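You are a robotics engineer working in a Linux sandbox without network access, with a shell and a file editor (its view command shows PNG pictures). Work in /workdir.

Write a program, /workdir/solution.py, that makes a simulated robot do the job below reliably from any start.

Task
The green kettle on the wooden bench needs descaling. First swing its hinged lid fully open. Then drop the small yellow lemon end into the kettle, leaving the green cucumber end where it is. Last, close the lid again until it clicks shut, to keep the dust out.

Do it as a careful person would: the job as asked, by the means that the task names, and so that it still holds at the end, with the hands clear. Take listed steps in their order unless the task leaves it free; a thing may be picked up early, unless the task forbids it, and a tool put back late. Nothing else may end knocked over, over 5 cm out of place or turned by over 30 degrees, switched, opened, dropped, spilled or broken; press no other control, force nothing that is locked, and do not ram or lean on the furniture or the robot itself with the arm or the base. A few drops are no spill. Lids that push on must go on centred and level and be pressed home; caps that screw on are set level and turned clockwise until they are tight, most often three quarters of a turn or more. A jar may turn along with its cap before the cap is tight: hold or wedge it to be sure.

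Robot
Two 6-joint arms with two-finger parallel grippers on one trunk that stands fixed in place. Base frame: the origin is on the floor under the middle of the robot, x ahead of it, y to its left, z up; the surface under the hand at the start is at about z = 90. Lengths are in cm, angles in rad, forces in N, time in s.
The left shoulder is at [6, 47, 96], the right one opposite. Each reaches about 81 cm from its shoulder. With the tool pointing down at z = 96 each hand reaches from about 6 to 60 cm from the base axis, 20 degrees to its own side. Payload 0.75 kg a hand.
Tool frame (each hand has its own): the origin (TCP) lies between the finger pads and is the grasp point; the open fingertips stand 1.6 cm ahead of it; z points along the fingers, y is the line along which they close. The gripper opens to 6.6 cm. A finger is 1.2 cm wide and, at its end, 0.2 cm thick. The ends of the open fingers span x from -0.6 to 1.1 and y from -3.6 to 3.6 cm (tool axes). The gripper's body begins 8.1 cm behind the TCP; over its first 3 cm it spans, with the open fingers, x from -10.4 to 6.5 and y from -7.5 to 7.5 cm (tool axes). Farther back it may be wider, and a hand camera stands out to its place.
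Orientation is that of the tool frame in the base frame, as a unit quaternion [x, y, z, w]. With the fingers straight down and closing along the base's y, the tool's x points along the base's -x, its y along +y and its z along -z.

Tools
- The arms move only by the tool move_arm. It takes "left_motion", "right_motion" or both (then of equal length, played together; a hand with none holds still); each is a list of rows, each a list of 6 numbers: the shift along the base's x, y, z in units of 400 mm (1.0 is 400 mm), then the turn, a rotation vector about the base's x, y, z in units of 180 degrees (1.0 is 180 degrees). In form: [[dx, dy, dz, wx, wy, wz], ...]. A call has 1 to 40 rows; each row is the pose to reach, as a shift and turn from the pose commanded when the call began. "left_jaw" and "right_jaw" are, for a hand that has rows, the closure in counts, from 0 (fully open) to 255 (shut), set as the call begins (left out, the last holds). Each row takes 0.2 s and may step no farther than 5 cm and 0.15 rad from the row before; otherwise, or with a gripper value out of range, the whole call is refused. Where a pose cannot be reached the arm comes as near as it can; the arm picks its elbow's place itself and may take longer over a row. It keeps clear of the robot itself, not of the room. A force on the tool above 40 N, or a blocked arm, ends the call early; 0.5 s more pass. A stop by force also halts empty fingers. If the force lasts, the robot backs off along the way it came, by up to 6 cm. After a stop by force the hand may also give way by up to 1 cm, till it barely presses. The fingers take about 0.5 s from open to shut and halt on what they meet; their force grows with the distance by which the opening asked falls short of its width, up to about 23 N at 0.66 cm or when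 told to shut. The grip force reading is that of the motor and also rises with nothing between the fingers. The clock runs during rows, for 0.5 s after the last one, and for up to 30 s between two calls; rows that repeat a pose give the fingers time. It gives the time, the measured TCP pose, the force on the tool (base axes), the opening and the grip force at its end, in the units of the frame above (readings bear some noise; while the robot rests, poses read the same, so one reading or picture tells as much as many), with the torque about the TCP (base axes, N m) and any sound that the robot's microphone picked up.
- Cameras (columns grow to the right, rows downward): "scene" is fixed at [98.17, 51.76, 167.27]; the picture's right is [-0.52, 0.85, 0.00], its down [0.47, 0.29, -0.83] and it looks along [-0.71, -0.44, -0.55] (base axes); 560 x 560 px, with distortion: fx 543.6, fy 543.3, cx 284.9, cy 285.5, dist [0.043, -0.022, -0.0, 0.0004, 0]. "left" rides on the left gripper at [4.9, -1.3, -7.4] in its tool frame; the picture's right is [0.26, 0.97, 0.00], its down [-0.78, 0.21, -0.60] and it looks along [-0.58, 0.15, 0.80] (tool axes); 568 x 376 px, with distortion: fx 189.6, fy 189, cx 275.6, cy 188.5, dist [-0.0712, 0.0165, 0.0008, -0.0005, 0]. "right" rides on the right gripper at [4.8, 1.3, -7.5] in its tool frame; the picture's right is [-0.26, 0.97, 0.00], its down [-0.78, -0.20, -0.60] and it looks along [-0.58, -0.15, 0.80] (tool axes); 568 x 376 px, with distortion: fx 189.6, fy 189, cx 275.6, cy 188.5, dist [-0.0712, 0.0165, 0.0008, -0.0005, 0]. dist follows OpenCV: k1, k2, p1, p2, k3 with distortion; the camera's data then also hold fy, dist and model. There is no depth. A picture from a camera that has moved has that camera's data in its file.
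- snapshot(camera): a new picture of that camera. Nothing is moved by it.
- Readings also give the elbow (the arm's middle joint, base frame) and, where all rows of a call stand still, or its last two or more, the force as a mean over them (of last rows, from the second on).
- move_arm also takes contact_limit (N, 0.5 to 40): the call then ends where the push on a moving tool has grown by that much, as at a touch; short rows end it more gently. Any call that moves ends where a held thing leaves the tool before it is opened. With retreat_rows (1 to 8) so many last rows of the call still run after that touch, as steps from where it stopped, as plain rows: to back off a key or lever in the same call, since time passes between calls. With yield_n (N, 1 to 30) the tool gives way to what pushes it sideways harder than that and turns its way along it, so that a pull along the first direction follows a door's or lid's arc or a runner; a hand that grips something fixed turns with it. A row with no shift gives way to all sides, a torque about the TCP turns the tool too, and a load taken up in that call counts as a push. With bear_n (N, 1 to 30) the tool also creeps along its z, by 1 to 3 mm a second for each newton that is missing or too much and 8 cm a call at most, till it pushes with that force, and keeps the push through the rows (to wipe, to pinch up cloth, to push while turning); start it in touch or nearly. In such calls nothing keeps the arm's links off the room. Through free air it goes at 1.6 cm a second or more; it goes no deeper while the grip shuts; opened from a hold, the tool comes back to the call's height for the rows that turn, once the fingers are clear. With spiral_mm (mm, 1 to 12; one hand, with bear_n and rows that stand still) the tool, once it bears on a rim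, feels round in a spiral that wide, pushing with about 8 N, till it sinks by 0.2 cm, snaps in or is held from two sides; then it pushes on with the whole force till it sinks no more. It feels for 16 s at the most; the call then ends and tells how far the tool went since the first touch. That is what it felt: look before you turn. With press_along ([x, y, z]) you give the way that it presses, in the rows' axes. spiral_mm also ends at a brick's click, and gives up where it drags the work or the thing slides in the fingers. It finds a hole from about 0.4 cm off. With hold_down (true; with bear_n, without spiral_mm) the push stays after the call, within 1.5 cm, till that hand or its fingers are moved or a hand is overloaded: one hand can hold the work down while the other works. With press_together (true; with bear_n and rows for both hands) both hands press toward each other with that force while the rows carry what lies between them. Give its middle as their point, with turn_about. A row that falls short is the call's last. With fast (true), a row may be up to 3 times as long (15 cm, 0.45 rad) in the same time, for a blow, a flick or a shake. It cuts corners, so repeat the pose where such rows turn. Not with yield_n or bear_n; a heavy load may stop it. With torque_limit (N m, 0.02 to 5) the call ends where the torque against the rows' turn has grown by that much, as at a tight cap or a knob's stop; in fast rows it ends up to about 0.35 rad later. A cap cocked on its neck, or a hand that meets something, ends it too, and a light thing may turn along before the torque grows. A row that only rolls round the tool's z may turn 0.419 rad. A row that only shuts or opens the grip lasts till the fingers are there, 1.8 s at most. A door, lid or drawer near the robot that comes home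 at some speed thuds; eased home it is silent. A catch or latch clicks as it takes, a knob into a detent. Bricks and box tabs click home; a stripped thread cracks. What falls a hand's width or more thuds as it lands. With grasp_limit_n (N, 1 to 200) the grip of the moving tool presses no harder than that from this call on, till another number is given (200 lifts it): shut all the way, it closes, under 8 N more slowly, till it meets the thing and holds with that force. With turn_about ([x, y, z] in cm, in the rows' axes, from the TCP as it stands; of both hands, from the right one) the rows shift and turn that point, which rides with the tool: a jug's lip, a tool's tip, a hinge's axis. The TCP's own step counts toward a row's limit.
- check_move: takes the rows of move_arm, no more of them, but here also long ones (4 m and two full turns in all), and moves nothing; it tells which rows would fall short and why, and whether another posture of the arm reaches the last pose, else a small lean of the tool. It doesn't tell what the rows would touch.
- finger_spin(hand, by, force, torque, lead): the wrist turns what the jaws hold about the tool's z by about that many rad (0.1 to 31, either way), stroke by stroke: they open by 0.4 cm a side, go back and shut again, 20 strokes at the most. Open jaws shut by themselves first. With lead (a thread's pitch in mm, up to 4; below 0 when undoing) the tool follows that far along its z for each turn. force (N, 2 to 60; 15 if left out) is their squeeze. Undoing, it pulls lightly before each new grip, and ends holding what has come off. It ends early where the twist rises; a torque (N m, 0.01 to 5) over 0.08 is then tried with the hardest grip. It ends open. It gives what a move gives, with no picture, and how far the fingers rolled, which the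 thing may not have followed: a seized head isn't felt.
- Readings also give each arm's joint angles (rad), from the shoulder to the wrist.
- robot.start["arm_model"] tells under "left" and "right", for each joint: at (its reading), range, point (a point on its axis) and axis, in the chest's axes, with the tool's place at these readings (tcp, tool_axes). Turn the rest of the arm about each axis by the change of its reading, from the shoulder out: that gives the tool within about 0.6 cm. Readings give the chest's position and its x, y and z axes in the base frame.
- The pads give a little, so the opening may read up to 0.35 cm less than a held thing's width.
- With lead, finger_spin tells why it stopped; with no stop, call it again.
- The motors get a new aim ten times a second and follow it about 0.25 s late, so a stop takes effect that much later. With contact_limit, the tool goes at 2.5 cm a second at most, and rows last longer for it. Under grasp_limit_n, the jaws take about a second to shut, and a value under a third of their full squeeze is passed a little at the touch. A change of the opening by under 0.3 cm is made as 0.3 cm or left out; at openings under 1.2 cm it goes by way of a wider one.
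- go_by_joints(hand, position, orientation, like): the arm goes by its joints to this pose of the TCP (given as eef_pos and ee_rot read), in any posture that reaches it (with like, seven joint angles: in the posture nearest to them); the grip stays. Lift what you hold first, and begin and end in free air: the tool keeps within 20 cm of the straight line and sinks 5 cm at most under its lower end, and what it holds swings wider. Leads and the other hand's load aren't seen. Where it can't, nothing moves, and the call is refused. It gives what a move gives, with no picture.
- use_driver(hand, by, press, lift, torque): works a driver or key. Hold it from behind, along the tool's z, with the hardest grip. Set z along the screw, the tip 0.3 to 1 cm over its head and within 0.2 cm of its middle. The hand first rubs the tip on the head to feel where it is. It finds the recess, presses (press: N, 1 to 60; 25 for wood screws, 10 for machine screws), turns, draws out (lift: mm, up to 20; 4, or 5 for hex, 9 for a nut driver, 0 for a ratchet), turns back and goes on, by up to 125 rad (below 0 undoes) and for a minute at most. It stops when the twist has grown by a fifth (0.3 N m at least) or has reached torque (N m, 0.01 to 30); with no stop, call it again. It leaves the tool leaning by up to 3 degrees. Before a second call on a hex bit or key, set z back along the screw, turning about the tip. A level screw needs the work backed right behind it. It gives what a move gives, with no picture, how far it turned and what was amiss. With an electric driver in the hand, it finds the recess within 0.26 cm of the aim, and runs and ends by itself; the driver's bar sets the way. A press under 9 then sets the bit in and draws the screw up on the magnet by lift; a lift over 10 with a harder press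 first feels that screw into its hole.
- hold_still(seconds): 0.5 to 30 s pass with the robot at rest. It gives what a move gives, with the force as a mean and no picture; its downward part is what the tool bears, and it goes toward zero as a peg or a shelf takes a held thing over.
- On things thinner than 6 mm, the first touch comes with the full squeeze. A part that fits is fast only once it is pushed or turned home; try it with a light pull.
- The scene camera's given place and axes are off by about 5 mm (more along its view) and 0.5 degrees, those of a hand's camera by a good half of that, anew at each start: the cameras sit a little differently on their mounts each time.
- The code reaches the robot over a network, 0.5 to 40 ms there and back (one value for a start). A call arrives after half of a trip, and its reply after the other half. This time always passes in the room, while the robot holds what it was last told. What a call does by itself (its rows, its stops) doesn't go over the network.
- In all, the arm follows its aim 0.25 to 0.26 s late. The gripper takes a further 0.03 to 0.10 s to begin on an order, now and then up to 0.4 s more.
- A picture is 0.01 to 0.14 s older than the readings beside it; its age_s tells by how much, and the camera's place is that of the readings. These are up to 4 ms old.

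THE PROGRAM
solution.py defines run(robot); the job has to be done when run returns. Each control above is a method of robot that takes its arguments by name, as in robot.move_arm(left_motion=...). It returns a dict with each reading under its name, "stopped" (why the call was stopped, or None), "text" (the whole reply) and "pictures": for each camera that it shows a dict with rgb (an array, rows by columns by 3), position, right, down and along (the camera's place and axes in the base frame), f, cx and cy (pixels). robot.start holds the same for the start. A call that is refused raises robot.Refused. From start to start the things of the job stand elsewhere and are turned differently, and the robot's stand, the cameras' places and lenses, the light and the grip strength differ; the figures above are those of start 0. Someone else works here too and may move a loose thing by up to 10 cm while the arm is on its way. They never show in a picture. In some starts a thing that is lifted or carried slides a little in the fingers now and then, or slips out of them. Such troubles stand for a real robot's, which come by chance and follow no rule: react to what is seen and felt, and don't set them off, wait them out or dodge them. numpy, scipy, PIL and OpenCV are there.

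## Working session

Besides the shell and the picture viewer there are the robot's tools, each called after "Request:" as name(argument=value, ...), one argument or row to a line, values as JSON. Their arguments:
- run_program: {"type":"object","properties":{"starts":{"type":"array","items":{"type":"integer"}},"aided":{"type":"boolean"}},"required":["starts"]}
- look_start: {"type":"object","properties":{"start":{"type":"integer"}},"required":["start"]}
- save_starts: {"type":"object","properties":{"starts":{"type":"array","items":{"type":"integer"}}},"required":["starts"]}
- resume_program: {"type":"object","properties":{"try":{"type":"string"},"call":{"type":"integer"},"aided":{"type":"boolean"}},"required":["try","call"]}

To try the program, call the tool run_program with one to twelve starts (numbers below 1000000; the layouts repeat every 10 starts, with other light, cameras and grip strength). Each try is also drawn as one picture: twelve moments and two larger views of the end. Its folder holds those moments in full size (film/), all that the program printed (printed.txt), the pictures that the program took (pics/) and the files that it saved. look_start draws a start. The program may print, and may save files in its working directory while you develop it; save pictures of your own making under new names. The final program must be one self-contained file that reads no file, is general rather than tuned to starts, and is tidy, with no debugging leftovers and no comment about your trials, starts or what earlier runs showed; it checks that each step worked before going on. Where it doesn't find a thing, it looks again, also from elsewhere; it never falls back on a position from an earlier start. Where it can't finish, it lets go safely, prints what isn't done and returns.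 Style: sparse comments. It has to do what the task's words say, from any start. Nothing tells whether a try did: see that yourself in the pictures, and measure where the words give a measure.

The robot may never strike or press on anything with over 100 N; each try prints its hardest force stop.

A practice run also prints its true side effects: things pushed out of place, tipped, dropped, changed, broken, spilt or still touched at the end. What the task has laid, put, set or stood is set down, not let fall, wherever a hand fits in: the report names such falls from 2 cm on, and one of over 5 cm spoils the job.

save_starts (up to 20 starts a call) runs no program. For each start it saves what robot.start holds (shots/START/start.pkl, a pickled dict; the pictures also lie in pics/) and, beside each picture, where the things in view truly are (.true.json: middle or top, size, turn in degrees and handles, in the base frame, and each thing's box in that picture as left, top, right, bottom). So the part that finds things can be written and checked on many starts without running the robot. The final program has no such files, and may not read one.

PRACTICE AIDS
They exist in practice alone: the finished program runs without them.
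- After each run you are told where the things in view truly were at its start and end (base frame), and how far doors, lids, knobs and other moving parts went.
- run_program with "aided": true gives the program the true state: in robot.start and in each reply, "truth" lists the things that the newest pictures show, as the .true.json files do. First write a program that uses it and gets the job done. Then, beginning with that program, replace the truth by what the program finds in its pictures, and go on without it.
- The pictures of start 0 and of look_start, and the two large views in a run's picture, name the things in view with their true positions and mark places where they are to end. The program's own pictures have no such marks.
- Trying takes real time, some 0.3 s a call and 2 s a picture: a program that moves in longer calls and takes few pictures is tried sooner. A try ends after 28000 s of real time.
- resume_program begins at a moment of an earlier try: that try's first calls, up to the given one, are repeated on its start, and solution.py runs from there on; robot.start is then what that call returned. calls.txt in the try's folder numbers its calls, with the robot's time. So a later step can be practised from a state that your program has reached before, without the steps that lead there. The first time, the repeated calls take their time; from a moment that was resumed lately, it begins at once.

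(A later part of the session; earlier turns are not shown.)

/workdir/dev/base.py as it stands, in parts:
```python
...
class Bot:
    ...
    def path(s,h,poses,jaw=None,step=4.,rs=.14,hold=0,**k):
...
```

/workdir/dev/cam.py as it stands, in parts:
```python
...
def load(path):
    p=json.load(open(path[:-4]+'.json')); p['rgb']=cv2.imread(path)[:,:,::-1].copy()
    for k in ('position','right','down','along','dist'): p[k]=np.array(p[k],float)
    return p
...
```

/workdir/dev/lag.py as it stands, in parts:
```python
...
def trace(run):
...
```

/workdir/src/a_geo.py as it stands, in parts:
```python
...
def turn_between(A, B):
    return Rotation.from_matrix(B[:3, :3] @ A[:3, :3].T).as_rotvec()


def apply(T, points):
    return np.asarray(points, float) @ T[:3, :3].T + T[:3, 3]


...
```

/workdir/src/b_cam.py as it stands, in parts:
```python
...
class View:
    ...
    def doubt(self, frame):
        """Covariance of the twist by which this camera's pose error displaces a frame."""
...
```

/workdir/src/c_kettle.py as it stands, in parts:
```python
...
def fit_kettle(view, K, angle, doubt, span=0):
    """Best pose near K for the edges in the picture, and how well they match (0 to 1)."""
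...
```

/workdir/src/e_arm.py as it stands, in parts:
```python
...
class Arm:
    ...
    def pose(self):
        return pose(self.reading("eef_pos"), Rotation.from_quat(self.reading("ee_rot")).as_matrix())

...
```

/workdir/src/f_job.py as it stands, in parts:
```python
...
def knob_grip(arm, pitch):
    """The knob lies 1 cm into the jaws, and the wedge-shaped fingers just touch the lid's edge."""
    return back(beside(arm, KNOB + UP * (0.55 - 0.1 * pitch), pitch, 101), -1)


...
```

```bash
cd /workdir; grep -h "\* knob" runs/0{28,30,32,33,34,35,36}*/trace.txt; ls runs/036*/pics | head -30; cat dev/ovl.py; grep -n "see left\|see right\|RESULT\|knob" runs/036*/trace.txt | cut -c1-130 | head -120
```

```text
  * knob [ 0.78  0.07 -0.16] 1.84
  * knob [ 0.34 -0.07 -0.13] 1.83
  * knob [0.14 0.14 0.01] 1.81
  * knob [0.1  0.01 0.05] 1.77
  * knob [ 0.68 -0.   -0.04] 1.91
  * knob [ 0.26 -0.09 -0.26] 1.86
  * knob [ 0.2  -0.03 -0.11] 1.97
  * knob [ 0.18 -0.08 -0.2 ] 1.87
  * knob [ 0.14  0.35 -0.24] 1.84
  * knob [ 0.1   0.23 -0.13] 1.8
  * knob [ 0.08  0.2  -0.16] 1.82
  * knob [ 0.05 -0.01 -0.14] 1.78
  * knob [-0.   -0.11 -0.12] 1.83
  * knob [0.65 0.1  0.  ] 1.91
  * knob [ 0.15 -0.02 -0.02] 1.83
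  * knob [ 0.43 -0.3  -0.22] 1.83
  * knob [ 1.32 -0.54 -0.44] 1.72
  * knob [ 0.34 -0.21 -0.22] 1.85
  * knob [ 1.31 -0.58 -0.39] 1.76
  * knob [ 0.5  -0.15 -0.24] 1.85
  * knob [ 0.98 -0.32 -0.35] 1.76
  * knob [-0.09 -0.08  0.02] 1.81
  * knob [-0.09 -0.16  0.06] 1.81
000_left.json
000_left.png
000_right.json
000_right.png
000_scene.json
000_scene.png
001_scene.json
001_scene.png
007_left.json
007_left.png
011_right.json
011_right.png
012_right.json
012_right.png
015_right.json
015_right.png
021_left.json
021_left.png
023_left.json
023_left.png
024_scene.json
024_scene.png
027_left.json
027_left.png
029_left.json
029_left.png
045_scene.json
045_scene.png
047_scene.json
047_scene.png
import sys,pickle,glob,json,os
exec(''.join(open(f'/workdir/src/{n}.py').read() for n in ('a_geo','b_cam','c_kettle')))
np.set_printoptions(precision=2,suppress=True,linewidth=200)
def loadv(f):
    p=json.load(open(f[:-4]+'.json')); p['rgb']=cv2.imread(f)[:,:,::-1].copy(); return View(f[:-4].split('_')[-1],p)
def snaps(run):
    kept,log=pickle.load(open(f'{run}/kept.pkl','rb'))
    F=sorted(glob.glob(f'{run}/pics/*.png'))[3:]
    N=[l[0] for l in log if l[1]=='snapshot']
    return kept,log,dict(zip(N,F))
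def draw(v,K=None,angle=0,size=500,tag='',box=None,pts=None,gamma=.65):
    if K is not None:
        _,uv,_,kinds,_=outline(v,K,angle)
        if box is None:
            u=np.clip(uv,0,v.rgb.shape[1::-1]); box=(*((u.max(0)+u.min(0))/2),np.ptp(u,axis=0).max()/2+12)
    cx,cy,e=box; s=size/(2*e)
    im=cv2.warpAffine(v.rgb,np.array([[s,0,(e-cx+.5)*s-.5],[0,s,(e-cy+.5)*s-.5]]),(size,size),flags=cv2.INTER_CUBIC)
    im=(255*(im/255.)**gamma).astype(np.uint8)
    col=[(255,0,0),(0,255,255),(255,255,0),(255,0,255)]
    def dot(u,c): 
        if np.abs(u).max()<3000: cv2.circle(im,tuple(int(x*16) for x in (u-[cx-e,cy-e]+.5)*s-.5),18,c,-1,cv2.LINE_AA,4)
    if K is not None:
        for u,k in zip(uv,kinds): dot(u,col[k])
    for u in (pts if pts is not None else []): dot(u,(0,255,0))
    cv2.putText(im,tag,(3,14),0,.5,(255,255,255)); return im
def sheet(ims,cols,out='/tmp/m.png'):
    h=max(i.shape[0] for i in ims); w=max(i.shape[1] for i in ims)
    M=np.zeros((h*((len(ims)+cols-1)//cols),w*cols,3),np.uint8)
    for k,i in enumerate(ims): M[h*(k//cols):h*(k//cols)+i.shape[0],w*(k%cols):w*(k%cols)+i.shape[1]]=i
    cv2.imwrite(out,M[:,:,::-1])
if __name__=='__main__':
    run=sys.argv[1]; kept,log,F=snaps(run); ims=[]
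    K={k[0]:k for k in kept}
    for n in (map(int,sys.argv[2:]) if len(sys.argv)>2 else K):
        v=loadv(F[n])
        ims.append(draw(v,K[n][2],K[n][3],tag=f'#{n} {v.name}') if n in K else draw(v,box=(276,170,110) if v.name!='scene' else (280,280,280),tag=f'#{n} {v.name}'))
    sheet(ims,3)
10:  * see left 0.0 [ 44.32  -1.32 109.13] [-0.51  1.89 -1.97] off [-1.93 -1.44  0.13] 0.64/0.64
14:  * see right 0.0 [ 46.82  -1.05 110.28] [ 1.17 -1.93 -0.18] off [ 0.57 -1.17  1.28] 0.65/0.65
16:  * see right 0.0 [ 46.81  -1.07 110.26] [ 1.22 -2.02 -0.14] off [-0.01 -0.02 -0.02] 0.65/0.65
19:  * see right 0.0 [ 46.78  -1.35 109.94] [ 0.77 -1.41  0.5 ] off [-0.03 -0.28 -0.32] 0.52/0.52
26:  * see left 0.0 [ 44.65  -0.69 109.45] [-0.23  1.3  -2.1 ] off [0.33 0.63 0.32] 0.62/0.62
29:  * see left 0.0 [ 45.08  -0.66 109.53] [ 0.98  1.4  -1.86] off [0.43 0.03 0.08] 0.39/0.39
34:  * see left 0.0 [ 44.59  -0.67 109.52] [-0.41  1.07 -1.46] off [-1.65 -0.78  0.52] 0.64/0.64
37:  * see left 0.0 [ 44.55  -1.17 108.83] [-3.04 -2.77 -0.99] off [-0.04 -0.5  -0.69] 0.45/0.45
42:  * knob [ 1.32 -0.54 -0.44] 1.72
84:  * see left 82.0 [ 44.72  -1.6  108.78] [-0.45  2.55 -0.26] off [ 0.18 -0.43 -0.05] 0.71/0.71
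85:  * RESULT left 2 True
88:  * see left 82.0 [ 44.61  -1.42 108.57] [-0.14  2.44 -0.03] off [-0.12  0.18 -0.21] 0.68/0.68
90:  * see left 82.0 [ 44.6   -1.43 108.56] [-0.08  2.55  0.14] off [-0.01 -0.01 -0.  ] 0.68/0.68
93:  * see left 82.0 [ 44.73  -0.98 109.53] [-0.29  1.47 -1.75] off [0.13 0.45 0.97] 0.67/0.67
106:  * see left 2.9 [ 44.32  -1.17 109.09] [-0.34  1.78 -1.22] off [-0.41 -0.2  -0.44] 0.63/0.63
108:  * see left 2.9 [ 44.31  -1.16 109.06] [-0.44  1.68 -1.09] off [-0.01  0.01 -0.04] 0.62/0.62
111:  * see left 2.9 [ 44.79  -0.96 109.01] [ 0.31  1.89 -0.62] off [ 0.49  0.2  -0.05] 0.48/0.48
123:  * see left 0.0 [ 44.76  -0.96 109.02] [ 0.2   1.9  -0.51] off [-0.03 -0.    0.01] 0.50/0.50
128:  * see left 0.0 [ 44.34  -1.08 109.07] [-0.42  1.83 -1.61] off [-0.43 -0.12  0.05] 0.64/0.64
131:  * see right 0.0 [ 46.83  -1.   110.22] [ 1.08 -2.06  0.4 ] off [ 0.59 -1.11  1.22] 0.64/0.64
133:  * see right 0.0 [ 46.82  -1.02 110.23] [ 1.09 -1.98  0.76] off [-0.01 -0.02  0.01] 0.64/0.64
136:  * see right 0.0 [ 46.75  -1.26 109.94] [ 0.72 -1.54  1.24] off [-0.07 -0.24 -0.3 ] 0.51/0.51
143:  * see left 0.0 [ 44.61  -0.65 109.45] [-0.25  1.28 -1.33] off [0.28 0.43 0.38] 0.61/0.61
146:  * see left 0.0 [ 45.    -0.68 109.39] [-0.3   0.46  0.07] off [ 0.39 -0.03 -0.07] 0.41/0.41
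150:  * knob [ 0.34 -0.21 -0.22] 1.85
182:  * see left 82.0 [ 44.57  -1.25 108.59] [-0.24  2.49  1.29] off [-0.42 -0.56 -0.8 ] 0.69/0.69
183:  * RESULT left 5 True
185:  * see left 82.0 [ 44.58  -1.24 108.58] [-0.23  2.56  1.28] off [ 0.01  0.01 -0.02] 0.69/0.69
187:  * see left 82.0 [ 44.6   -1.25 108.56] [-0.21  2.46  1.41] off [ 0.02 -0.01 -0.02] 0.68/0.68
190:  * see left 82.0 [ 44.73  -0.72 109.57] [-0.44  1.46 -0.14] off [0.13 0.53 1.01] 0.66/0.66
203:  * see left 2.9 [ 44.31  -0.93 109.15] [-0.48  1.85 -0.38] off [-0.42 -0.21 -0.42] 0.63/0.63
205:  * see left 2.9 [ 44.32  -0.93 109.12] [-0.45  1.8  -0.08] off [ 0.01 -0.   -0.03] 0.63/0.63
208:  * see left 2.9 [ 44.79  -0.8  108.98] [0.33 1.93 0.91] off [ 0.47  0.13 -0.14] 0.49/0.49
221:  * see left 0.0 [ 44.75  -0.76 109.05] [0.44 1.71 1.27] off [-0.04  0.04  0.07] 0.51/0.51
226:  * see left 0.0 [ 44.33  -0.99 108.99] [-0.34  1.9   0.04] off [-0.42 -0.23 -0.06] 0.63/0.63
229:  * see right 0.0 [ 46.87  -0.72 110.25] [ 1.08 -2.35  2.24] off [0.12 0.53 0.32] 0.64/0.64
231:  * see right 0.0 [ 46.86  -0.75 110.32] [ 1.09 -2.38  2.28] off [-0.   -0.03  0.07] 0.64/0.64
234:  * see right 0.0 [ 46.76  -1.04 110.02] [ 0.82 -1.89  2.79] off [-0.1  -0.29 -0.31] 0.51/0.51
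241:  * see left 0.0 [ 44.6   -0.48 109.53] [-0.39  1.05  0.52] off [0.27 0.51 0.54] 0.60/0.60
244:  * see left 0.0 [ 44.52  -0.84 108.9 ] [-3.91 -2.95  2.66] off [-0.08 -0.36 -0.63] 0.46/0.46
248:  * knob [ 1.31 -0.58 -0.39] 1.76
292:  * see left 82.0 [ 44.66  -1.12 108.77] [-0.59  2.53  3.99] off [ 0.14 -0.28 -0.13] 0.71/0.71
293:  * RESULT left 2 True
295:  * see left 82.0 [ 44.72  -1.21 108.73] [-0.32  2.7   3.66] off [ 0.06 -0.08 -0.05] 0.72/0.72
297:  * see left 82.0 [ 44.73  -1.26 108.7 ] [-0.16  2.78  3.62] off [ 0.   -0.05 -0.03] 0.72/0.72
300:  * see left 82.0 [ 44.71  -0.53 109.53] [-0.46  1.46  2.18] off [-0.02  0.73  0.83] 0.66/0.66
313:  * see left 2.9 [ 44.26  -0.74 108.97] [-0.36  1.88  1.82] off [-0.45 -0.21 -0.56] 0.63/0.63
315:  * see left 2.9 [ 44.24  -0.76 108.99] [-0.37  1.73  2.18] off [-0.01 -0.01  0.02] 0.63/0.63
318:  * see left 2.9 [ 44.72  -0.51 108.96] [0.38 1.81 3.44] off [ 0.48  0.25 -0.03] 0.49/0.49
330:  * see left 0.0 [ 44.72  -0.55 108.95] [0.44 1.83 3.43] off [-0.   -0.04 -0.01] 0.51/0.51
335:  * see left 0.0 [ 44.29  -0.75 108.95] [-0.26  1.88  2.22] off [-0.43 -0.2  -0.01] 0.64/0.64
338:  * see right 0.0 [ 46.79  -0.49 110.34] [ 1.14 -2.29  4.38] off [0.03 0.55 0.33] 0.65/0.65
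340:  * see right 0.0 [ 46.81  -0.48 110.34] [ 1.11 -2.26  4.48] off [0.02 0.01 0.  ] 0.64/0.64
343:  * see right 0.0 [ 46.7   -0.78 110.03] [ 0.88 -1.88  4.7 ] off [-0.11 -0.3  -0.32] 0.52/0.52
350:  * see left 0.0 [ 44.52  -0.32 109.44] [-0.4   1.21  2.7 ] off [0.23 0.43 0.49] 0.61/0.61
353:  * see left 0.0 [ 44.88  -0.34 109.29] [-0.69  2.66  3.36] off [ 0.36 -0.02 -0.15] 0.43/0.43
357:  * knob [ 0.5  -0.15 -0.24] 1.85
387:  * see left 82.0 [ 44.52  -0.94 108.47] [0.03 2.68 4.26] off [-0.36 -0.6  -0.83] 0.68/0.68
388:  * RESULT left 5 True
390:  * see left 82.0 [ 44.51  -0.9  108.49] [0.01 2.59 4.58] off [-0.01  0.04  0.03] 0.69/0.69
392:  * see left 82.0 [ 44.49  -0.89 108.53] [-0.01  2.57  4.76] off [-0.02  0.01  0.04] 0.68/0.68
395:  * see left 82.0 [ 44.68  -0.45 109.59] [-0.55  1.38  2.76] off [0.2  0.44 1.06] 0.67/0.67
408:  * see left 2.9 [ 44.27  -0.64 108.91] [-0.28  1.81  2.83] off [-0.42 -0.19 -0.68] 0.64/0.64
410:  * see left 2.9 [ 44.26  -0.65 108.91] [-0.24  1.77  3.04] off [-0.01 -0.01 -0.  ] 0.63/0.63
413:  * see left 2.9 [ 44.76  -0.43 108.93] [0.51 1.77 4.01] off [0.5  0.22 0.03] 0.49/0.49
426:  * see left 0.0 [ 44.74  -0.41 108.94] [0.49 1.87 4.15] off [-0.02  0.01  0.01] 0.52/0.52
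431:  * see left 0.0 [ 44.32  -0.66 108.91] [-0.27  1.98  3.05] off [-0.42 -0.24 -0.04] 0.64/0.64
434:  * see right 0.0 [ 46.81  -0.36 110.37] [ 1.28 -2.35  5.47] off [0.11 0.42 0.34] 0.64/0.64
436:  * see right 0.0 [ 46.83  -0.32 110.34] [ 1.16 -2.55  5.64] off [ 0.02  0.04 -0.02] 0.64/0.64
439:  * see right 0.0 [ 46.73  -0.64 110.  ] [ 0.83 -1.74  6.02] off [-0.1  -0.32 -0.35] 0.51/0.51
446:  * see left 0.0 [ 44.53  -0.17 109.53] [-0.45  1.05  3.57] off [0.21 0.48 0.62] 0.62/0.62
449:  * see left 0.0 [ 44.68  -0.39 109.13] [-3.26 -1.68  6.25] off [ 0.15 -0.22 -0.4 ] 0.47/0.47
453:  * knob [ 0.98 -0.32 -0.35] 1.76
496:  * see left 82.0 [ 44.67  -0.71 108.54] [-0.21  2.66  7.18] off [-0.01 -0.31 -0.59] 0.72/0.72
497:  * RESULT left 7 True
499:  * see left 82.0 [ 44.67  -0.69 108.54] [-0.24  2.72  7.  ] off [-0.    0.01  0.01] 0.71/0.71
501:  * see left 82.0 [ 44.64  -0.66 108.54] [-0.35  2.54  6.96] off [-0.03  0.03 -0.  ] 0.72/0.72
504:  * see left 82.0 [ 44.69  -0.07 109.64] [-0.66  1.47  5.64] off [0.05 0.59 1.1 ] 0.69/0.69
517:  * see left 2.9 [ 44.27  -0.29 108.89] [-0.28  1.88  5.72] off [-0.42 -0.22 -0.75] 0.62/0.62
519:  * see left 2.9 [ 44.26  -0.32 108.84] [-0.21  1.88  5.49] off [-0.01 -0.03 -0.05] 0.63/0.63
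522:  * see left 2.9 [ 44.75  -0.05 108.91] [0.4  2.01 6.95] off [0.49 0.27 0.07] 0.50/0.50
534:  * see left 0.0 [ 44.69  -0.07 108.87] [0.48 2.   6.8 ] off [-0.06 -0.03 -0.04] 0.52/0.52
544:  * see right 0.0 [ 46.64   0.04 110.36] [ 1.18 -2.24  8.21] off [-0.09  0.68  0.36] 0.64/0.64
547:  * see left 0.0 [ 44.29  -0.25 108.75] [-0.17  1.99  5.71] off [-0.4  -0.17 -0.12] 0.65/0.65
549:  * see left 0.0 [ 44.31  -0.3  108.68] [-0.08  1.95  5.65] off [ 0.02 -0.06 -0.07] 0.64/0.64
552:  * see left 0.0 [ 44.74  -0.08 108.9 ] [0.33 2.15 7.01] off [0.43 0.22 0.22] 0.50/0.50
559:  * see right 0.0 [ 46.7   -0.07 110.3 ] [ 2.18 -2.16  9.  ] off [ 0.06 -0.11 -0.06] 0.59/0.59
562:  * see right 0.0 [ 46.7   -0.26 110.08] [ 1.83 -1.37  8.59] off [ 0.   -0.19 -0.22] 0.51/0.51
566:  * knob [-0.09 -0.08  0.02] 1.81
605:  * see right 82.0 [ 47.47  -0.74 110.07] [ 1.21 -1.23 -0.99] off [ 0.77 -0.48 -0.  ] 0.65/0.65
606:  * RESULT right 2 True
609:  * see right 82.0 [ 47.42  -0.71 109.77] [ 0.85 -1.41 -3.35] off [-0.05  0.03 -0.31] 0.68/0.68
611:  * see right 82.0 [ 47.42  -0.7  109.8 ] [ 0.8  -1.61 -3.44] off [-0.    0.01  0.03] 0.68/0.68
614:  * see right 82.0 [ 47.44  -0.86 109.8 ] [ 0.88 -1.96 -3.31] off [ 0.03 -0.15  0.  ] 0.65/0.65
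627:  * see right 2.9 [ 47.11  -1.   110.19] [ 1.03 -1.95 -2.71] off [-0.34 -0.14  0.39] 0.63/0.63
629:  * see right 2.9 [ 47.1   -1.01 110.18] [ 0.97 -2.2  -2.24] off [-0.01 -0.   -0.01] 0.63/0.63
632:  * see right 2.9 [ 46.99  -1.27 109.88] [ 0.68 -1.43 -1.72] off [-0.11 -0.26 -0.3 ] 0.50/0.50
645:  * see right 0.0 [ 46.97  -1.23 109.94] [ 0.83 -1.2  -2.35] off [-0.02  0.04  0.06] 0.51/0.51
649:  * see right 0.0 [ 47.08  -0.9  110.33] [ 1.01 -2.11 -2.73] off [0.11 0.33 0.39] 0.63/0.63
652:  * see left 0.0 [ 44.73  -1.21 108.76] [-0.44  1.86 -5.29] off [-0.01 -1.13 -0.14] 0.62/0.62
655:  * see left 0.0 [ 44.7   -1.08 109.18] [-0.46  1.93 -5.24] off [-0.03  0.13  0.42] 0.65/0.65
658:  * see left 0.0 [ 45.12  -0.88 109.07] [ 0.33  1.73 -4.31] off [ 0.42  0.2  -0.11] 0.51/0.51
667:  * see right 0.0 [ 47.27  -1.   110.35] [ 2.   -1.89 -3.51] off [ 0.2  -0.1   0.02] 0.58/0.58
670:  * see right 0.0 [ 47.18  -1.22 110.05] [ 1.57 -1.27 -2.81] off [-0.1  -0.22 -0.3 ] 0.52/0.52
674:  * knob [-0.09 -0.16  0.06] 1.81
711:  * see right 82.0 [ 47.52  -0.73 109.74] [ 0.8  -1.29 -3.51] off [ 0.35  0.49 -0.31] 0.69/0.69
712:  * RESULT right 5 True
714:  * see right 82.0 [ 47.54  -0.73 109.74] [ 0.72 -1.29 -3.57] off [0.02 0.01 0.  ] 0.69/0.69
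716:  * see right 82.0 [ 47.51  -0.79 109.77] [ 0.87 -1.39 -3.76] off [-0.03 -0.06  0.03] 0.69/0.69
719:  * see right 82.0 [ 47.5   -0.88 109.75] [ 0.79 -1.95 -3.49] off [-0.01 -0.08 -0.02] 0.64/0.64
732:  * see right 2.9 [ 47.13  -0.99 110.12] [ 0.86 -1.98 -2.58] off [-0.37 -0.12  0.37] 0.64/0.64
734:  * see right 2.9 [ 47.09  -1.02 110.13] [ 0.97 -2.02 -2.29] off [-0.04 -0.03  0.01] 0.62/0.62
737:  * see right 2.9 [ 47.06  -1.28 109.9 ] [ 0.6  -1.37 -2.11] off [-0.03 -0.26 -0.23] 0.52/0.52
750:  * see right 0.0 [ 47.03  -1.29 109.92] [ 0.75 -1.24 -2.16] off [-0.02 -0.    0.02] 0.52/0.52grep: runs/033*/trace.txt: No such file or directory
grep: runs/034*/trace.txt: No such file or directory
grep: runs/035*/trace.txt: No such file or directory
```

```bash
cd /workdir; sed -n 60,241p src/c_kettle.py; cat src/b_cam.py; cat src/z_debug.py
```

```text
    half = np.arccos(np.clip(wall(eye[2]) / np.hypot(*eye[:2]), -0.9, 0.9))
    fan = np.linspace(-1, 1, 30)
    b = facing + 0.85 * half * fan
    add(ring(7.75, 1.03, b), 0, ring(1, -0.3, b), LIGHT)
    b = facing + 0.8 * min(half, 1.4) * fan
    add(ring(7.88, 0, b), 0, ring(1, -0.3, b), DARK)
    z = np.linspace(2.5, 16.5, 15)
    for b in (facing - half + 0 * z, facing + half + 0 * z):
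        add(ring(wall(z), z, b), 0, ring(1, 0, b), ANY)
    b = (facing + 1.25 * fan + np.pi) % (2 * np.pi) - np.pi
    add(ring(5.98 + 2.16 * spout(b), 18.78 + 0.23 * spout(b), b), 0, ring(-0.3, 1, b), GREEN, backed=True)
    b = np.arange(-0.75, 0.76, 0.0875) if shut else np.arange(-2.7, 2.71, 0.0875)
    b = (b + 2 * np.pi) % (2 * np.pi) - np.pi
    add(ring(5.77 + 2.15 * spout(b), RIM_HEIGHT + 0.23 * spout(b), b), 0.12, ring(1, 0, b), ANY, backed=False)
    b = np.linspace(-2.35, 2.35, 56)
    add(ring(5.61, 19.48, b, 0.07), 0.29, ring(1, 0, b), ANY, lid=True, backed=False)
    y = np.linspace(-2.8, 2.8, 12)
    add(np.c_[0 * y - 4.14, y, 0 * y + 19.6], 0.2, [-1, 0, 0], LIGHT if angle < 10 else ANY, lid=True)
    b = np.linspace(0, 2 * np.pi, 18, endpoint=False)
    add(ring(0.85, KNOB[2], b, KNOB[0]), 0.3, ring(1, 0, b), ANY, lid=True)
    handle = np.insert(HANDLE, 1, 0, axis=1)
    across = np.cross(np.gradient(handle, axis=0), handle - eye)
    add(handle, 1.03, across, DARK)
    add(handle, 1.03, -across, DARK)
    return [np.concatenate(column) for column in zip(*parts)]


def outline(view, K, angle):
    points, normals, kinds, on_lid = kettle_edges(apply(np.linalg.inv(K), view.eye), angle)
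    pixels = view.project(apply(K, points))
    across = unit(view.project(apply(K, points + 0.05 * normals)) - pixels)
    return points, pixels, across, kinds, on_lid


def contrast(gradients, pixels, across, kinds):
    g = sample(gradients[0], pixels) * across[:, None, :1] + sample(gradients[1], pixels) * across[:, None, 1:]
    by_kind = [np.linalg.norm(g, axis=-1), g[..., 0], -g[..., 0], -g[..., 1]]
    return np.maximum(np.choose(kinds[:, None], by_kind), 0)


def nearest_edges(gradients, pixels, across, kinds, width):
    steps = np.arange(-2.5 * width - 1, 2.5 * width + 1.01, 0.25)
    e = contrast(gradients, pixels[:, None] + steps[None, :, None] * across[:, None], across, kinds)
    peak = (e >= np.roll(e, -1, 1)) & (e > np.roll(e, 1, 1))
    score = peak * e / (e + 0.06) * np.exp(-0.5 * (steps / width) ** 2)
    return steps[score.argmax(1)], score.max(1)


def pixel_slopes(view, K, d, points):
    base = view.project(apply(K @ twist(d), points))
    return np.stack([view.project(apply(K @ twist(d + 1e-4 * e), points)) - base for e in np.eye(6)], -1) / 1e-4


def rough_fits(view, K, angle, stiffness, span):
    """Twists of K that put the outline on edges, found by sliding, scaling and rolling it in the picture."""
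    gradients = view.gradients(1.5)
    points, pixels, across, kinds, _ = outline(view, K, angle)
    grid = np.arange(-span, span + 1, 2)
    slides = np.stack(np.meshgrid(grid, grid), -1).reshape(-1, 2)
    middle, tries = np.median(pixels, axis=0), []
    for scale in (0.9, 0.95, 1, 1.05, 1.1):
        for roll in (-0.1, -0.05, 0, 0.05, 0.1):
            placed = scale * (pixels - middle) @ turn([0, 0, roll])[:2, :2] + middle
            e = contrast(gradients, placed[:, None] + slides, across, kinds)
            score = (e / (e + 0.05)).mean(0)
            tries.append((score.max(), placed + slides[score.argmax()]))
    twists = []
    for _, placed in sorted(tries, key=lambda t: -t[0])[:3]:
        d = np.zeros(6)
        for _ in range(4):
            J = pixel_slopes(view, K, d, points).reshape(-1, 6)
            miss = (placed - view.project(apply(K @ twist(d), points))).ravel()
            d = d + np.linalg.solve(0.002 * J.T @ J + stiffness, 0.002 * J.T @ miss - stiffness @ d)
        twists.append(d)
    return twists


def fit_kettle(view, K, angle, doubt, span=0):
    """Best pose near K for the edges in the picture, and how well they match (0 to 1)."""
    stiffness, gradients = np.linalg.inv(doubt), view.gradients(0.8)
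    best = (K, 0.0)
    for d in [np.zeros(6)] + (rough_fits(view, K, angle, stiffness, span) if span else []):
        for width in (4, 4, 3, 3, 2, 2, 2, 1.5):
            points, pixels, across, kinds, _ = outline(view, K @ twist(d), angle)
            offset, score = nearest_edges(gradients, pixels, across, kinds, width)
            J = (pixel_slopes(view, K, d, points) * across[..., None]).sum(1)
            step = np.zeros(6)
            for _ in range(4):
                weight = (score / max(1, width / 2)) ** 2 / (1 + ((offset - J @ step) / (width / 2)) ** 2)
                step = np.linalg.solve(J.T @ (J * weight[:, None]) + stiffness,
                                       J.T @ (weight * offset) - stiffness @ d)
            d = d + step
        in_view = sample(view.free, pixels[None])[0].sum()
        match = score.sum() / max(in_view, 0.6 * len(score), 60)
        if match > best[1]:
            best = (K @ twist(d), match)
    return best


def best_fit(fits):
    return max(fits, key=lambda fit: fit[1])


def track_kettle(view, K, angles, span):
    """The (pose, match, lid angle) near K that fits best."""
    return best_fit((*fit_kettle(view, K, angle, view.doubt(K), span), angle) for angle in angles)


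def follow_turn(view, fit, angles):
    """The fit turned about the kettle's axis, if handle, spout and lid then match clearly better."""
    gradients = view.gradients(1.0)

    def support(K, angle):
        _, pixels, across, kinds, _ = outline(view, K, angle)
        return nearest_edges(gradients, pixels, across, kinds, 2)[1].mean()

    for _ in range(3):
        turned = [fit[0] @ pose(rotation=turn(np.radians(yaw) * UP)) for yaw in range(0, 360, 6)]
        other = best_fit(track_kettle(view, max(turned, key=lambda K: support(K, angle)), [angle], 8)
                         for angle in angles)
        if other[1] < fit[1] + 0.02:
            break
        fit = other
    return fit


def search_kettle(view, angles):
    """(Pose, match, lid angle) from a picture alone: green patches propose places, the edges decide."""
    r, g, b = np.moveaxis(view.logs(1.2), 2, 0)
    green = ((g - r > 0.03) & (g - b > 0.08) & (g - b < 0.75)).astype(np.float32) * view.free
    dark = (np.maximum(np.maximum(r, g), b) < np.log(110)).astype(np.float32) * view.free * (1 - green)
    places = np.array([(x, y, BENCH) for x in range(24, 76) for y in range(-50, 51)], float)
    facing = np.arctan2(*(view.eye - places).T[1::-1])

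    def share(mask, spots):
        points = [places + ring(radius, z, facing + bearing) for radius, z, bearing in spots]
        return sample(mask, view.project(np.stack(points, 1))).mean(1)

    score = (share(green, [(wall(z), z, b) for z in (3, 7, 11, 15, 17) for b in (-1, -0.5, 0, 0.5, 1)])
             + 0.5 * share(dark, [(radius, 20, b) for radius in (2, 4) for b in range(6)])
             - 0.5 * share(green, [(wall(z) + 2, z, b) for z in (3, 9, 15) for b in (-1.5, 1.5)]))
    gradients = view.gradients(1.5)
    grid = np.arange(-8, 9, 2)
    slides = np.stack(np.meshgrid(grid, grid), -1).reshape(-1, 2)
    candidates = []
    while score.max() > 0.45 and len(candidates) < 3:
        place = places[score.argmax()]
        score[np.linalg.norm(places - place, axis=1) < 6] = 0
        candidates += [[pose(place, turn(np.radians(yaw) * UP)) for yaw in range(0, 360, 15)]]
    if not candidates:
        return None, 0.0, None

    def support(K, angle):
        _, pixels, across, kinds, _ = outline(view, K, angle)
        e = contrast(gradients, pixels[:, None] + slides, across, kinds)
        return (e / (e + 0.05)).mean(0).max()

    on_bench = np.diag([3, 3, 0, 0, 0, 0.2]) ** 2
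    span = 10 if view.name == "scene" else 20
    fit = best_fit((*fit_kettle(view, K, angle, view.doubt(K) + on_bench, span), angle) for angle in angles
                   for K in sorted(sum(candidates, []), key=lambda K: -support(K, angle))[:4])
    return follow_turn(view, fit, angles)


def lid_angle(view, K):
    """The angle of a nearly shut lid."""
    gradients = view.gradients(0.8)

    def support(angle):
        _, pixels, across, kinds, on_lid = outline(view, K, angle)
        score = nearest_edges(gradients, pixels, across, kinds, 1.5)[1][on_lid]
        return score.sum() / max(sample(view.free, pixels[None])[0][on_lid].sum(), 25)

    return max(np.arange(-2, 8, 0.5), key=support)


def standing(K, eye):
    """K stood upright on the bench without changing where it appears from eye."""
    foot = eye + (K[:3, 3] - eye) * (BENCH - eye[2]) / (K[2, 3] - eye[2])
    return pose(foot, turn(UP * np.arctan2(K[1, 0], K[0, 0])))


# ---------------------------------------------------------------- pictures

# Outlines of the open fingers in the left hand's picture; the right hand's is its mirror image.
FINGERS = [[(0, 112), (60, 126), (128, 133), (216, 123), (221, 130), (218, 142), (178, 225), (135, 312),
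            (120, 320), (84, 376), (0, 376)],
           [(330, 162), (337, 154), (348, 166), (440, 205), (470, 212), (545, 240), (568, 270), (568, 376),
            (385, 376), (364, 335), (345, 240)]]
# Points on the inner and upper edges of the open fingers, each with the way off the finger, in the tool's frame.
FINGER_EDGES = np.array([(point, way) for side in (-1, 1) for tip, root, way in
                         [((-0.31, 3.34 * side, 0.8), (-2.21, 3.85 * side, -4.6), (0, -side, 0)),
                          ((1.06, 3.84 * side, 0.8), (1.71, 5.11 * side, -2.3), (1, 0, 0))]
                         for point in np.linspace(tip, root, 15)])


class View:
    def __init__(self, name, picture, shift=0.0):
        self.name, self.rgb = name, np.asarray(picture["rgb"])
        self.eye = np.array(picture["position"], float) + shift
        axes = np.array([picture["right"], picture["down"], picture["along"]], float).T
        self.pose = pose(self.eye, Rotation.from_matrix(axes).as_matrix())
        self.focal = np.array([picture["f"], picture.get("fy", picture["f"])])
        self.centre = np.array([picture["cx"], picture["cy"]])
        self.dist = np.array(picture.get("dist", np.zeros(5)), float)
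        hidden = np.zeros(self.rgb.shape[:2], np.uint8)
        if name != "scene":
            for outline in FINGERS:
                if name == "right":
                    outline = [(551 - u if 0 < u < 568 else 568 - u, v + 3) for u, v in outline]
                cv2.fillPoly(hidden, [np.array(outline, np.int32)], 1)
        self.free = 1 - cv2.dilate(hidden, np.ones((13, 13), np.uint8)).astype(np.float32)

    def project(self, points):
        c = (np.asarray(points, float) - self.eye) @ self.pose[:3, :3]
        depth = np.maximum(c[..., 2], 0.01)
        x, y = np.clip(c[..., 0] / depth, -3, 3), np.clip(c[..., 1] / depth, -3, 3)
        k1, k2, p1, p2, k3 = self.dist
        r = np.minimum(x * x + y * y, 4)
        g = 1 + r * (k1 + r * (k2 + r * k3))
        bent = [x * g + 2 * p1 * x * y + p2 * (r + 2 * x * x), y * g + p1 * (r + 2 * y * y) + 2 * p2 * x * y]
        return np.stack(bent, -1) * self.focal + self.centre

    def rays(self, pixels):
        flat = (np.asarray(pixels, float).reshape(-1, 1, 2) - self.centre) / self.focal
        flat = cv2.undistortPoints(flat, np.eye(3), self.dist).reshape(-1, 2)
        return unit(np.c_[flat, np.ones(len(flat))]) @ self.pose[:3, :3].T

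    def logs(self, blur):
        return np.log(cv2.GaussianBlur(self.rgb.astype(np.float32), (0, 0), blur) + 12)

    def gradients(self, blur):
        r, g, b = np.moveaxis(self.logs(blur), 2, 0)
        channels = np.dstack([(r + g + b) / 3, 2.5 * (g - r), 1.5 * (r - b)])
        return [cv2.Sobel(channels, -1, dx, 1 - dx, scale=1 / 8) * self.free[..., None] for dx in (1, 0)]

    def doubt(self, frame):
        """Covariance of the twist by which this camera's pose error displaces a frame."""
        if self.name == "scene":
            pivot, shift, angle = self.eye, 0.6, 0.01
        else:
            pivot, shift, angle = apply(self.pose, [0, 0, 9]), 1.0, 0.06
        lever = apply(np.linalg.inv(frame), pivot)
        modes = np.diag([shift] * 3 + [angle] * 3)
        modes[:3, 3:] = angle * np.cross(lever, np.eye(3)).T
        return modes @ modes.T


def sample(image, pixels):
    shape = pixels.shape[:-1]
    uv = pixels.astype(np.float32).reshape(shape[0], -1, 2)
    return cv2.remap(image, uv[..., 0], uv[..., 1], cv2.INTER_LINEAR).reshape(shape + image.shape[2:])


def mount_error(view, T):
    """How far a hand's camera is from its stated place, judged by the open fingers in its picture."""
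    shade = np.log(np.maximum(cv2.GaussianBlur(view.rgb[..., 0].astype(np.float32), (0, 0), 0.7), 70))
    tries = 0.08 * np.array(list(itertools.product(range(-10, 11), repeat=3)))
    points, off = FINGER_EDGES[:, 0] - tries[:, None], 0.07 * FINGER_EDGES[:, 1]
    outside, inside = (sample(shade, view.project(apply(T, side))) for side in (points + off, points - off))
    return tries[(np.tanh(1.5 * (outside - inside)).mean(1) - 0.1 * (tries ** 2).sum(1)).argmax()]




# ======== debug layer ========
import pickle as _pk, re as _re
np.set_printoptions(precision=2, suppress=True, linewidth=200)
_run = run
_kept = []
_R = None
VERBOSE = True
_out = []
def say(*a): _out.append(' '.join(str(x) for x in a))
def dbg(*a): say('  *', *a)
def keep(v, K, angle): _kept.append((_R.n, v.name, K, angle))
def _show(T):
    out = []
    for t in T or []:
        if t['name'] == 'kettle lid': out.append(f"lid {t.get('now')}")
        if t['name'] in ('kettle', 'lemon end'): out.append(f"{t['name'][:3]} {t['centre']} {t.get('yaw')}")
    return '; '.join(out)
def truth():
    if _R.aided: _R.snapshot(camera='scene')
class _Spy:
    def __init__(s, r): s.r = r; s.start = r.start; s.n = 0; s.aided = 'truth' in r.start; s.log = []
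    def __getattr__(s, k):
        f = getattr(s.r, k)
        if k == 'Refused': return f
        def g(**a):
            s.n += 1
            r = f(**a)
            s.log.append((s.n, k, a, {x: y for x, y in r.items() if x != 'pictures'}))
            extra = [l for l in r['text'].split('\n') if l and not l.startswith(('left', 'right', 'chest', 't:', 'taken', 'stopped', 'truth', 'stops so'))]
            if k == 'snapshot':
                say(f"#{s.n} snap {a['camera']}", _show(r.get('truth')), *[l for l in extra if 'heard' in l])
            elif k != 'check_move':
                h = a.get('hand') or ('left' if 'left_motion' in a else 'right')
                if VERBOSE or r['stopped'] or extra:
                    say(f"#{s.n} {k[:4]} {h[0]}", np.array(r[h + '_eef_pos']), 'F', np.array(r[h + '_force']).round(0), 'op', r[h + '_opening'], r['stopped'] or '', extra or '')
            return r
        return g
def run(robot):
    global _R
    _R = _Spy(robot)
    try:
        _run(_R)
    finally:
        _pk.dump((_kept, _R.log), open('kept.pkl', 'wb'))
        open('trace.txt', 'w').write('\n'.join(_out) + '\n')
```

```bash
cd /workdir; grep -n "snap left" runs/036*/trace.txt | head -8; python3 dev/ovl.py runs/036_start137906 17 19 22 24 12 2>&1 | tail -3; grep -h "see " runs/0{28,30}*/trace.txt | awk '{print $NF}' | cut -d/ -f1 | sort | uniq -c | head -30
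```

```text
9:#6 snap left lid -0.0; lem [29.3, 16.5, 90.9] 112.0; ket [49.4, -1.0, 99.8] 0.0
25:#17 snap left lid -0.0; lem [29.3, 16.5, 90.9] 112.0; ket [49.4, -1.0, 99.8] 0.0
28:#19 snap left lid -0.0; lem [29.3, 16.5, 90.9] 112.0; ket [49.4, -1.0, 99.8] 0.0
33:#22 snap left lid -0.0; lem [29.3, 16.5, 90.9] 112.0; ket [49.4, -1.0, 99.8] 0.0
36:#24 snap left lid -0.0; lem [29.3, 16.5, 90.9] 112.0; ket [49.4, -1.0, 99.8] 0.0
83:#56 snap left lid 81.9; lem [29.3, 16.5, 90.9] 112.0; ket [49.4, -0.9, 99.8] 1.0
87:#58 snap left lid 81.9; lem [29.3, 16.5, 90.9] 112.0; ket [49.4, -0.9, 99.8] 1.0
89:#59 snap left lid 81.9; lem [29.3, 16.5, 90.9] 112.0; ket [49.4, -0.9, 99.8] 1.0
      1 0.46
      5 0.47
      7 0.48
      6 0.49
      7 0.50
     10 0.51
      5 0.52
      5 0.53
      5 0.54
      8 0.55
      5 0.56
      3 0.57
      7 0.58
      8 0.59
     10 0.60
     10 0.61
     13 0.62
     11 0.63
      5 0.64
     15 0.65
     18 0.66
     27 0.67
     24 0.68
     26 0.69
     13 0.70
      8 0.71
      7 0.72
      4 0.73
      3 0.74
```

View /tmp/m.png

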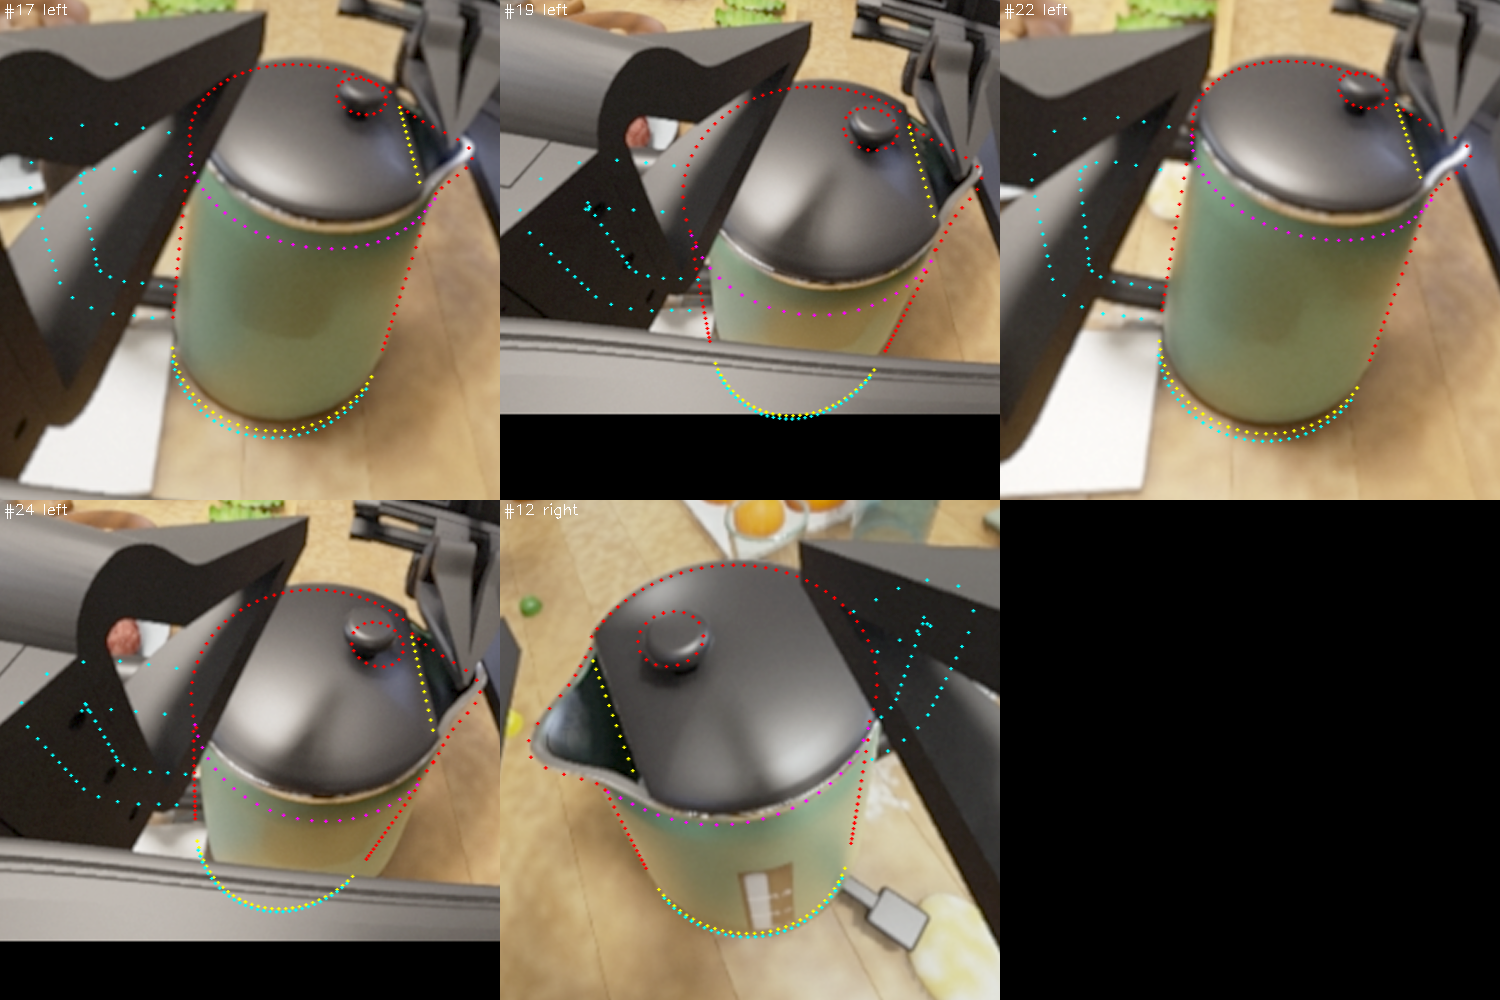

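```bash
cd /workdir; ls -d runs/*/kept.pkl | tail -40 | tr '\n' ' '; cat > dev/nearfit.py <<'E'
import sys,re,pickle,glob
sys.path.insert(0,'/workdir/dev')
exec(''.join(open(f'/workdir/src/{n}.py').read() for n in ('a_geo','b_cam','c_kettle','d_lemon','e_arm','f_job')))
import json
np.set_printoptions(precision=2,suppress=True,linewidth=200)
class A: pass
def rp(r,h): return pose(r[h+'_eef_pos'],Rotation.from_quat(r[h+'_ee_rot']).as_matrix())
def cases(run):
    kept,log=pickle.load(open(f'{run}/kept.pkl','rb'))
    F=sorted(glob.glob(f'{run}/pics/*.png'))[3:]
    N=[l[0] for l in log if l[1]=='snapshot']
    if len(F)!=len(N): return
    F=dict(zip(N,F)); L={l[0]:l for l in log}; KK={k[0]:k for k in kept}
    T=open(f'{run}/trace.txt').read().split('\n')
    m=[np.array(l.split('[')[1].split(']')[0].split(),float) for l in T if l.startswith('  * mount')]
    if len(m)<2: return
    mount=dict(zip(('left','right'),m)); n=0
    for l in T:
        if l.startswith('#'): n=int(l[1:].split()[0])
        if l.startswith('  * knob'):
            h='left' if 'left_motion' in L[n][2] else 'right'
            ks=[k for k in KK if k<n and KK[k][1]==h][-2:]
            p=json.load(open(F[ks[1]][:-4]+'.json')); p['rgb']=cv2.imread(F[ks[1]])[:,:,::-1].copy()
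            last=max(i for i in L if i<=ks[1] and h+'_eef_pos' in L[i][3])
            v=View(h,p,rp(L[last][3],h)[:3,:3]@mount[h])
            a=A(); a.side=1 if h=='left' else -1
            yield run,n,a,v,KK[ks[0]][2],KK[ks[1]][2],rp(L[n][3],h),L[n][3][h+'_opening']
if __name__=='__main__':
  for run in sys.argv[1:]:
    for run,n,a,v,K0,K1,P,op in cases(run):
        def off(K): return apply(np.linalg.inv(K@knob_grip(a,9)),P[:3,3])[:2]
        def tilt(K): return np.degrees(np.linalg.norm(turn_between(K0,K)))
        out=[f'{run[5:]:18}{n:4} {v.name[0]} op {op}','prev',off(K0),'used',off(K1),f'{tilt(K1):.1f}']
        for s in (0.35,0.15):
            K,m=fit_kettle(v,K0,0,v.doubt(K0)*s*s,16); out+=['|',s,off(K),f'{tilt(K):.1f} {m:.2f}']
        print(*out)
E
python3 dev/nearfit.py runs/036* runs/032* runs/030* runs/028* 2>&1 | tail -40
```

```text
runs/021_start30/kept.pkl runs/022_start18/kept.pkl runs/022_start24/kept.pkl runs/022_start27/kept.pkl runs/022_start32/kept.pkl runs/023_start23/kept.pkl runs/023_start30/kept.pkl runs/023_start35/kept.pkl runs/023_start36/kept.pkl runs/024_start11/kept.pkl runs/024_start36/kept.pkl runs/026_start23/kept.pkl runs/027_start1040/kept.pkl runs/027_start10939/kept.pkl runs/027_start2151/kept.pkl runs/027_start3262/kept.pkl runs/027_start4373/kept.pkl runs/027_start5484/kept.pkl runs/027_start6595/kept.pkl runs/027_start7606/kept.pkl runs/027_start8717/kept.pkl runs/027_start9828/kept.pkl runs/028_start18/kept.pkl runs/028_start30/kept.pkl runs/028_start35/kept.pkl runs/028_start36/kept.pkl runs/028_start9828/kept.pkl runs/029_start9828/kept.pkl runs/030_start11150/kept.pkl runs/030_start12261/kept.pkl runs/030_start13372/kept.pkl runs/030_start14483/kept.pkl runs/030_start15594/kept.pkl runs/030_start16605/kept.pkl runs/030_start17716/kept.pkl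 runs/030_start18827/kept.pkl runs/030_start19938/kept.pkl runs/030_start21049/kept.pkl runs/032_start137906/kept.pkl runs/036_start137906/kept.pkl 036_start137906     28 l op 1.72 prev [ 0.66 -0.32] used [ 1.32 -0.54] 4.7 | 0.35 [ 0.89 -0.05] 1.7 0.44 | 0.15 [0.8  0.01] 0.7 0.44
036_start137906    103 l op 1.85 prev [ 0.26 -0.58] used [ 0.34 -0.21] 1.6 | 0.35 [ 0.23 -0.13] 1.0 0.40 | 0.15 [ 0.31 -0.22] 0.8 0.41
036_start137906    172 l op 1.76 prev [ 0.69 -0.3 ] used [ 1.31 -0.58] 5.7 | 0.35 [ 0.85 -0.03] 1.5 0.43 | 0.15 [0.79 0.01] 0.7 0.42
036_start137906    247 l op 1.85 prev [ 0.4 -0.6] used [ 0.5  -0.15] 1.6 | 0.35 [ 0.38 -0.17] 1.0 0.43 | 0.15 [ 0.46 -0.25] 0.8 0.42
036_start137906    315 l op 1.76 prev [ 0.58 -0.35] used [ 0.98 -0.32] 4.7 | 0.35 [ 0.86 -0.12] 3.2 0.46 | 0.15 [ 0.65 -0.01] 0.7 0.41
036_start137906    394 r op 1.81 prev [-0.32 -0.1 ] used [-0.09 -0.08] 1.0 | 0.35 [-0.1  -0.04] 0.7 0.50 | 0.15 [-0.1  -0.03] 0.5 0.51
036_start137906    470 r op 1.81 prev [-0.4  -0.28] used [-0.09 -0.16] 1.0 | 0.35 [-0.08 -0.15] 0.9 0.52 | 0.15 [-0.1  -0.15] 0.6 0.50
032_start137906     22 l op 1.83 prev [ 0.29 -0.58] used [ 0.43 -0.3 ] 2.5 | 0.35 [ 0.37 -0.21] 1.1 0.42 | 0.15 [ 0.34 -0.22] 0.7 0.41
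030_start11150      22 r op 1.86 prev [ 0.91 -0.22] used [ 0.26 -0.09] 0.6 | 0.35 [ 0.27 -0.09] 0.4 0.51 | 0.15 [ 0.36 -0.09] 0.3 0.49
030_start12261      22 l op 1.97 prev [ 0.71 -0.23] used [ 0.2  -0.03] 0.5 | 0.35 [ 0.21 -0.05] 0.4 0.52 | 0.15 [ 0.27 -0.09] 0.3 0.51
030_start13372      22 l op 1.87 prev [-0.11 -0.1 ] used [ 0.18 -0.08] 0.7 | 0.35 [ 0.17 -0.07] 0.7 0.54 | 0.15 [ 0.14 -0.06] 0.5 0.53
030_start14483      28 r op 1.84 prev [-0.07  0.62] used [0.14 0.35] 1.3 | 0.35 [0.14 0.36] 0.9 0.52 | 0.15 [0.11 0.39] 0.3 0.51
030_start15594      21 r op 1.8 prev [0.3  0.61] used [0.1  0.23] 0.8 | 0.35 [0.12 0.26] 0.6 0.47 | 0.15 [0.16 0.34] 0.2 0.45
030_start16605      24 l op 1.82 prev [-0.19  0.28] used [0.08 0.2 ] 0.9 | 0.35 [0.07 0.2 ] 0.8 0.54 | 0.15 [0.03 0.21] 0.6 0.55
030_start17716      22 r op 1.78 prev [-0.12 -0.01] used [ 0.05 -0.01] 2.0 | 0.35 [ 0.08 -0.03] 1.4 0.48 | 0.15 [ 0.07 -0.02] 0.7 0.47
030_start18827      22 r op 1.83 prev [-0.32  0.01] used [-0.   -0.11] 0.7 | 0.35 [-0.02 -0.11] 0.6 0.50 | 0.15 [-0.05 -0.1 ] 0.6 0.50
030_start19938      22 l op 1.91 prev [1.56 0.39] used [0.65 0.1 ] 1.2 | 0.35 [0.66 0.1 ] 1.0 0.55 | 0.15 [1.18 0.19] 0.3 0.39
030_start21049      28 r op 1.83 prev [0.62 0.19] used [ 0.15 -0.02] 1.4 | 0.35 [ 0.17 -0.02] 0.7 0.47 | 0.15 [0.27 0.02] 0.2 0.46
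028_start18         23 l op 1.84 prev [1.73 0.07] used [0.78 0.07] 0.3 | 0.35 [0.79 0.06] 0.3 0.46 | 0.15 [ 1.34 -0.04] 0.4 0.38
028_start30         22 r op 1.83 prev [ 0.94 -0.29] used [ 0.34 -0.07] 0.5 | 0.35 [ 0.35 -0.07] 0.4 0.51 | 0.15 [ 0.42 -0.06] 0.3 0.50
028_start35         22 l op 1.81 prev [-0.16  0.08] used [0.14 0.14] 0.7 | 0.35 [0.14 0.14] 0.5 0.54 | 0.15 [0.13 0.15] 0.4 0.55
028_start36         22 r op 1.77 prev [-0.18  0.1 ] used [0.1  0.01] 0.8 | 0.35 [0.09 0.01] 0.7 0.49 | 0.15 [0.08 0.02] 0.5 0.49
028_start9828       22 l op 1.91 prev [1.53 0.12] used [ 0.68 -0.  ] 1.1 | 0.35 [0.69 0.03] 0.7 0.54 | 0.15 [ 1.21 -0.03] 0.6 0.45
```

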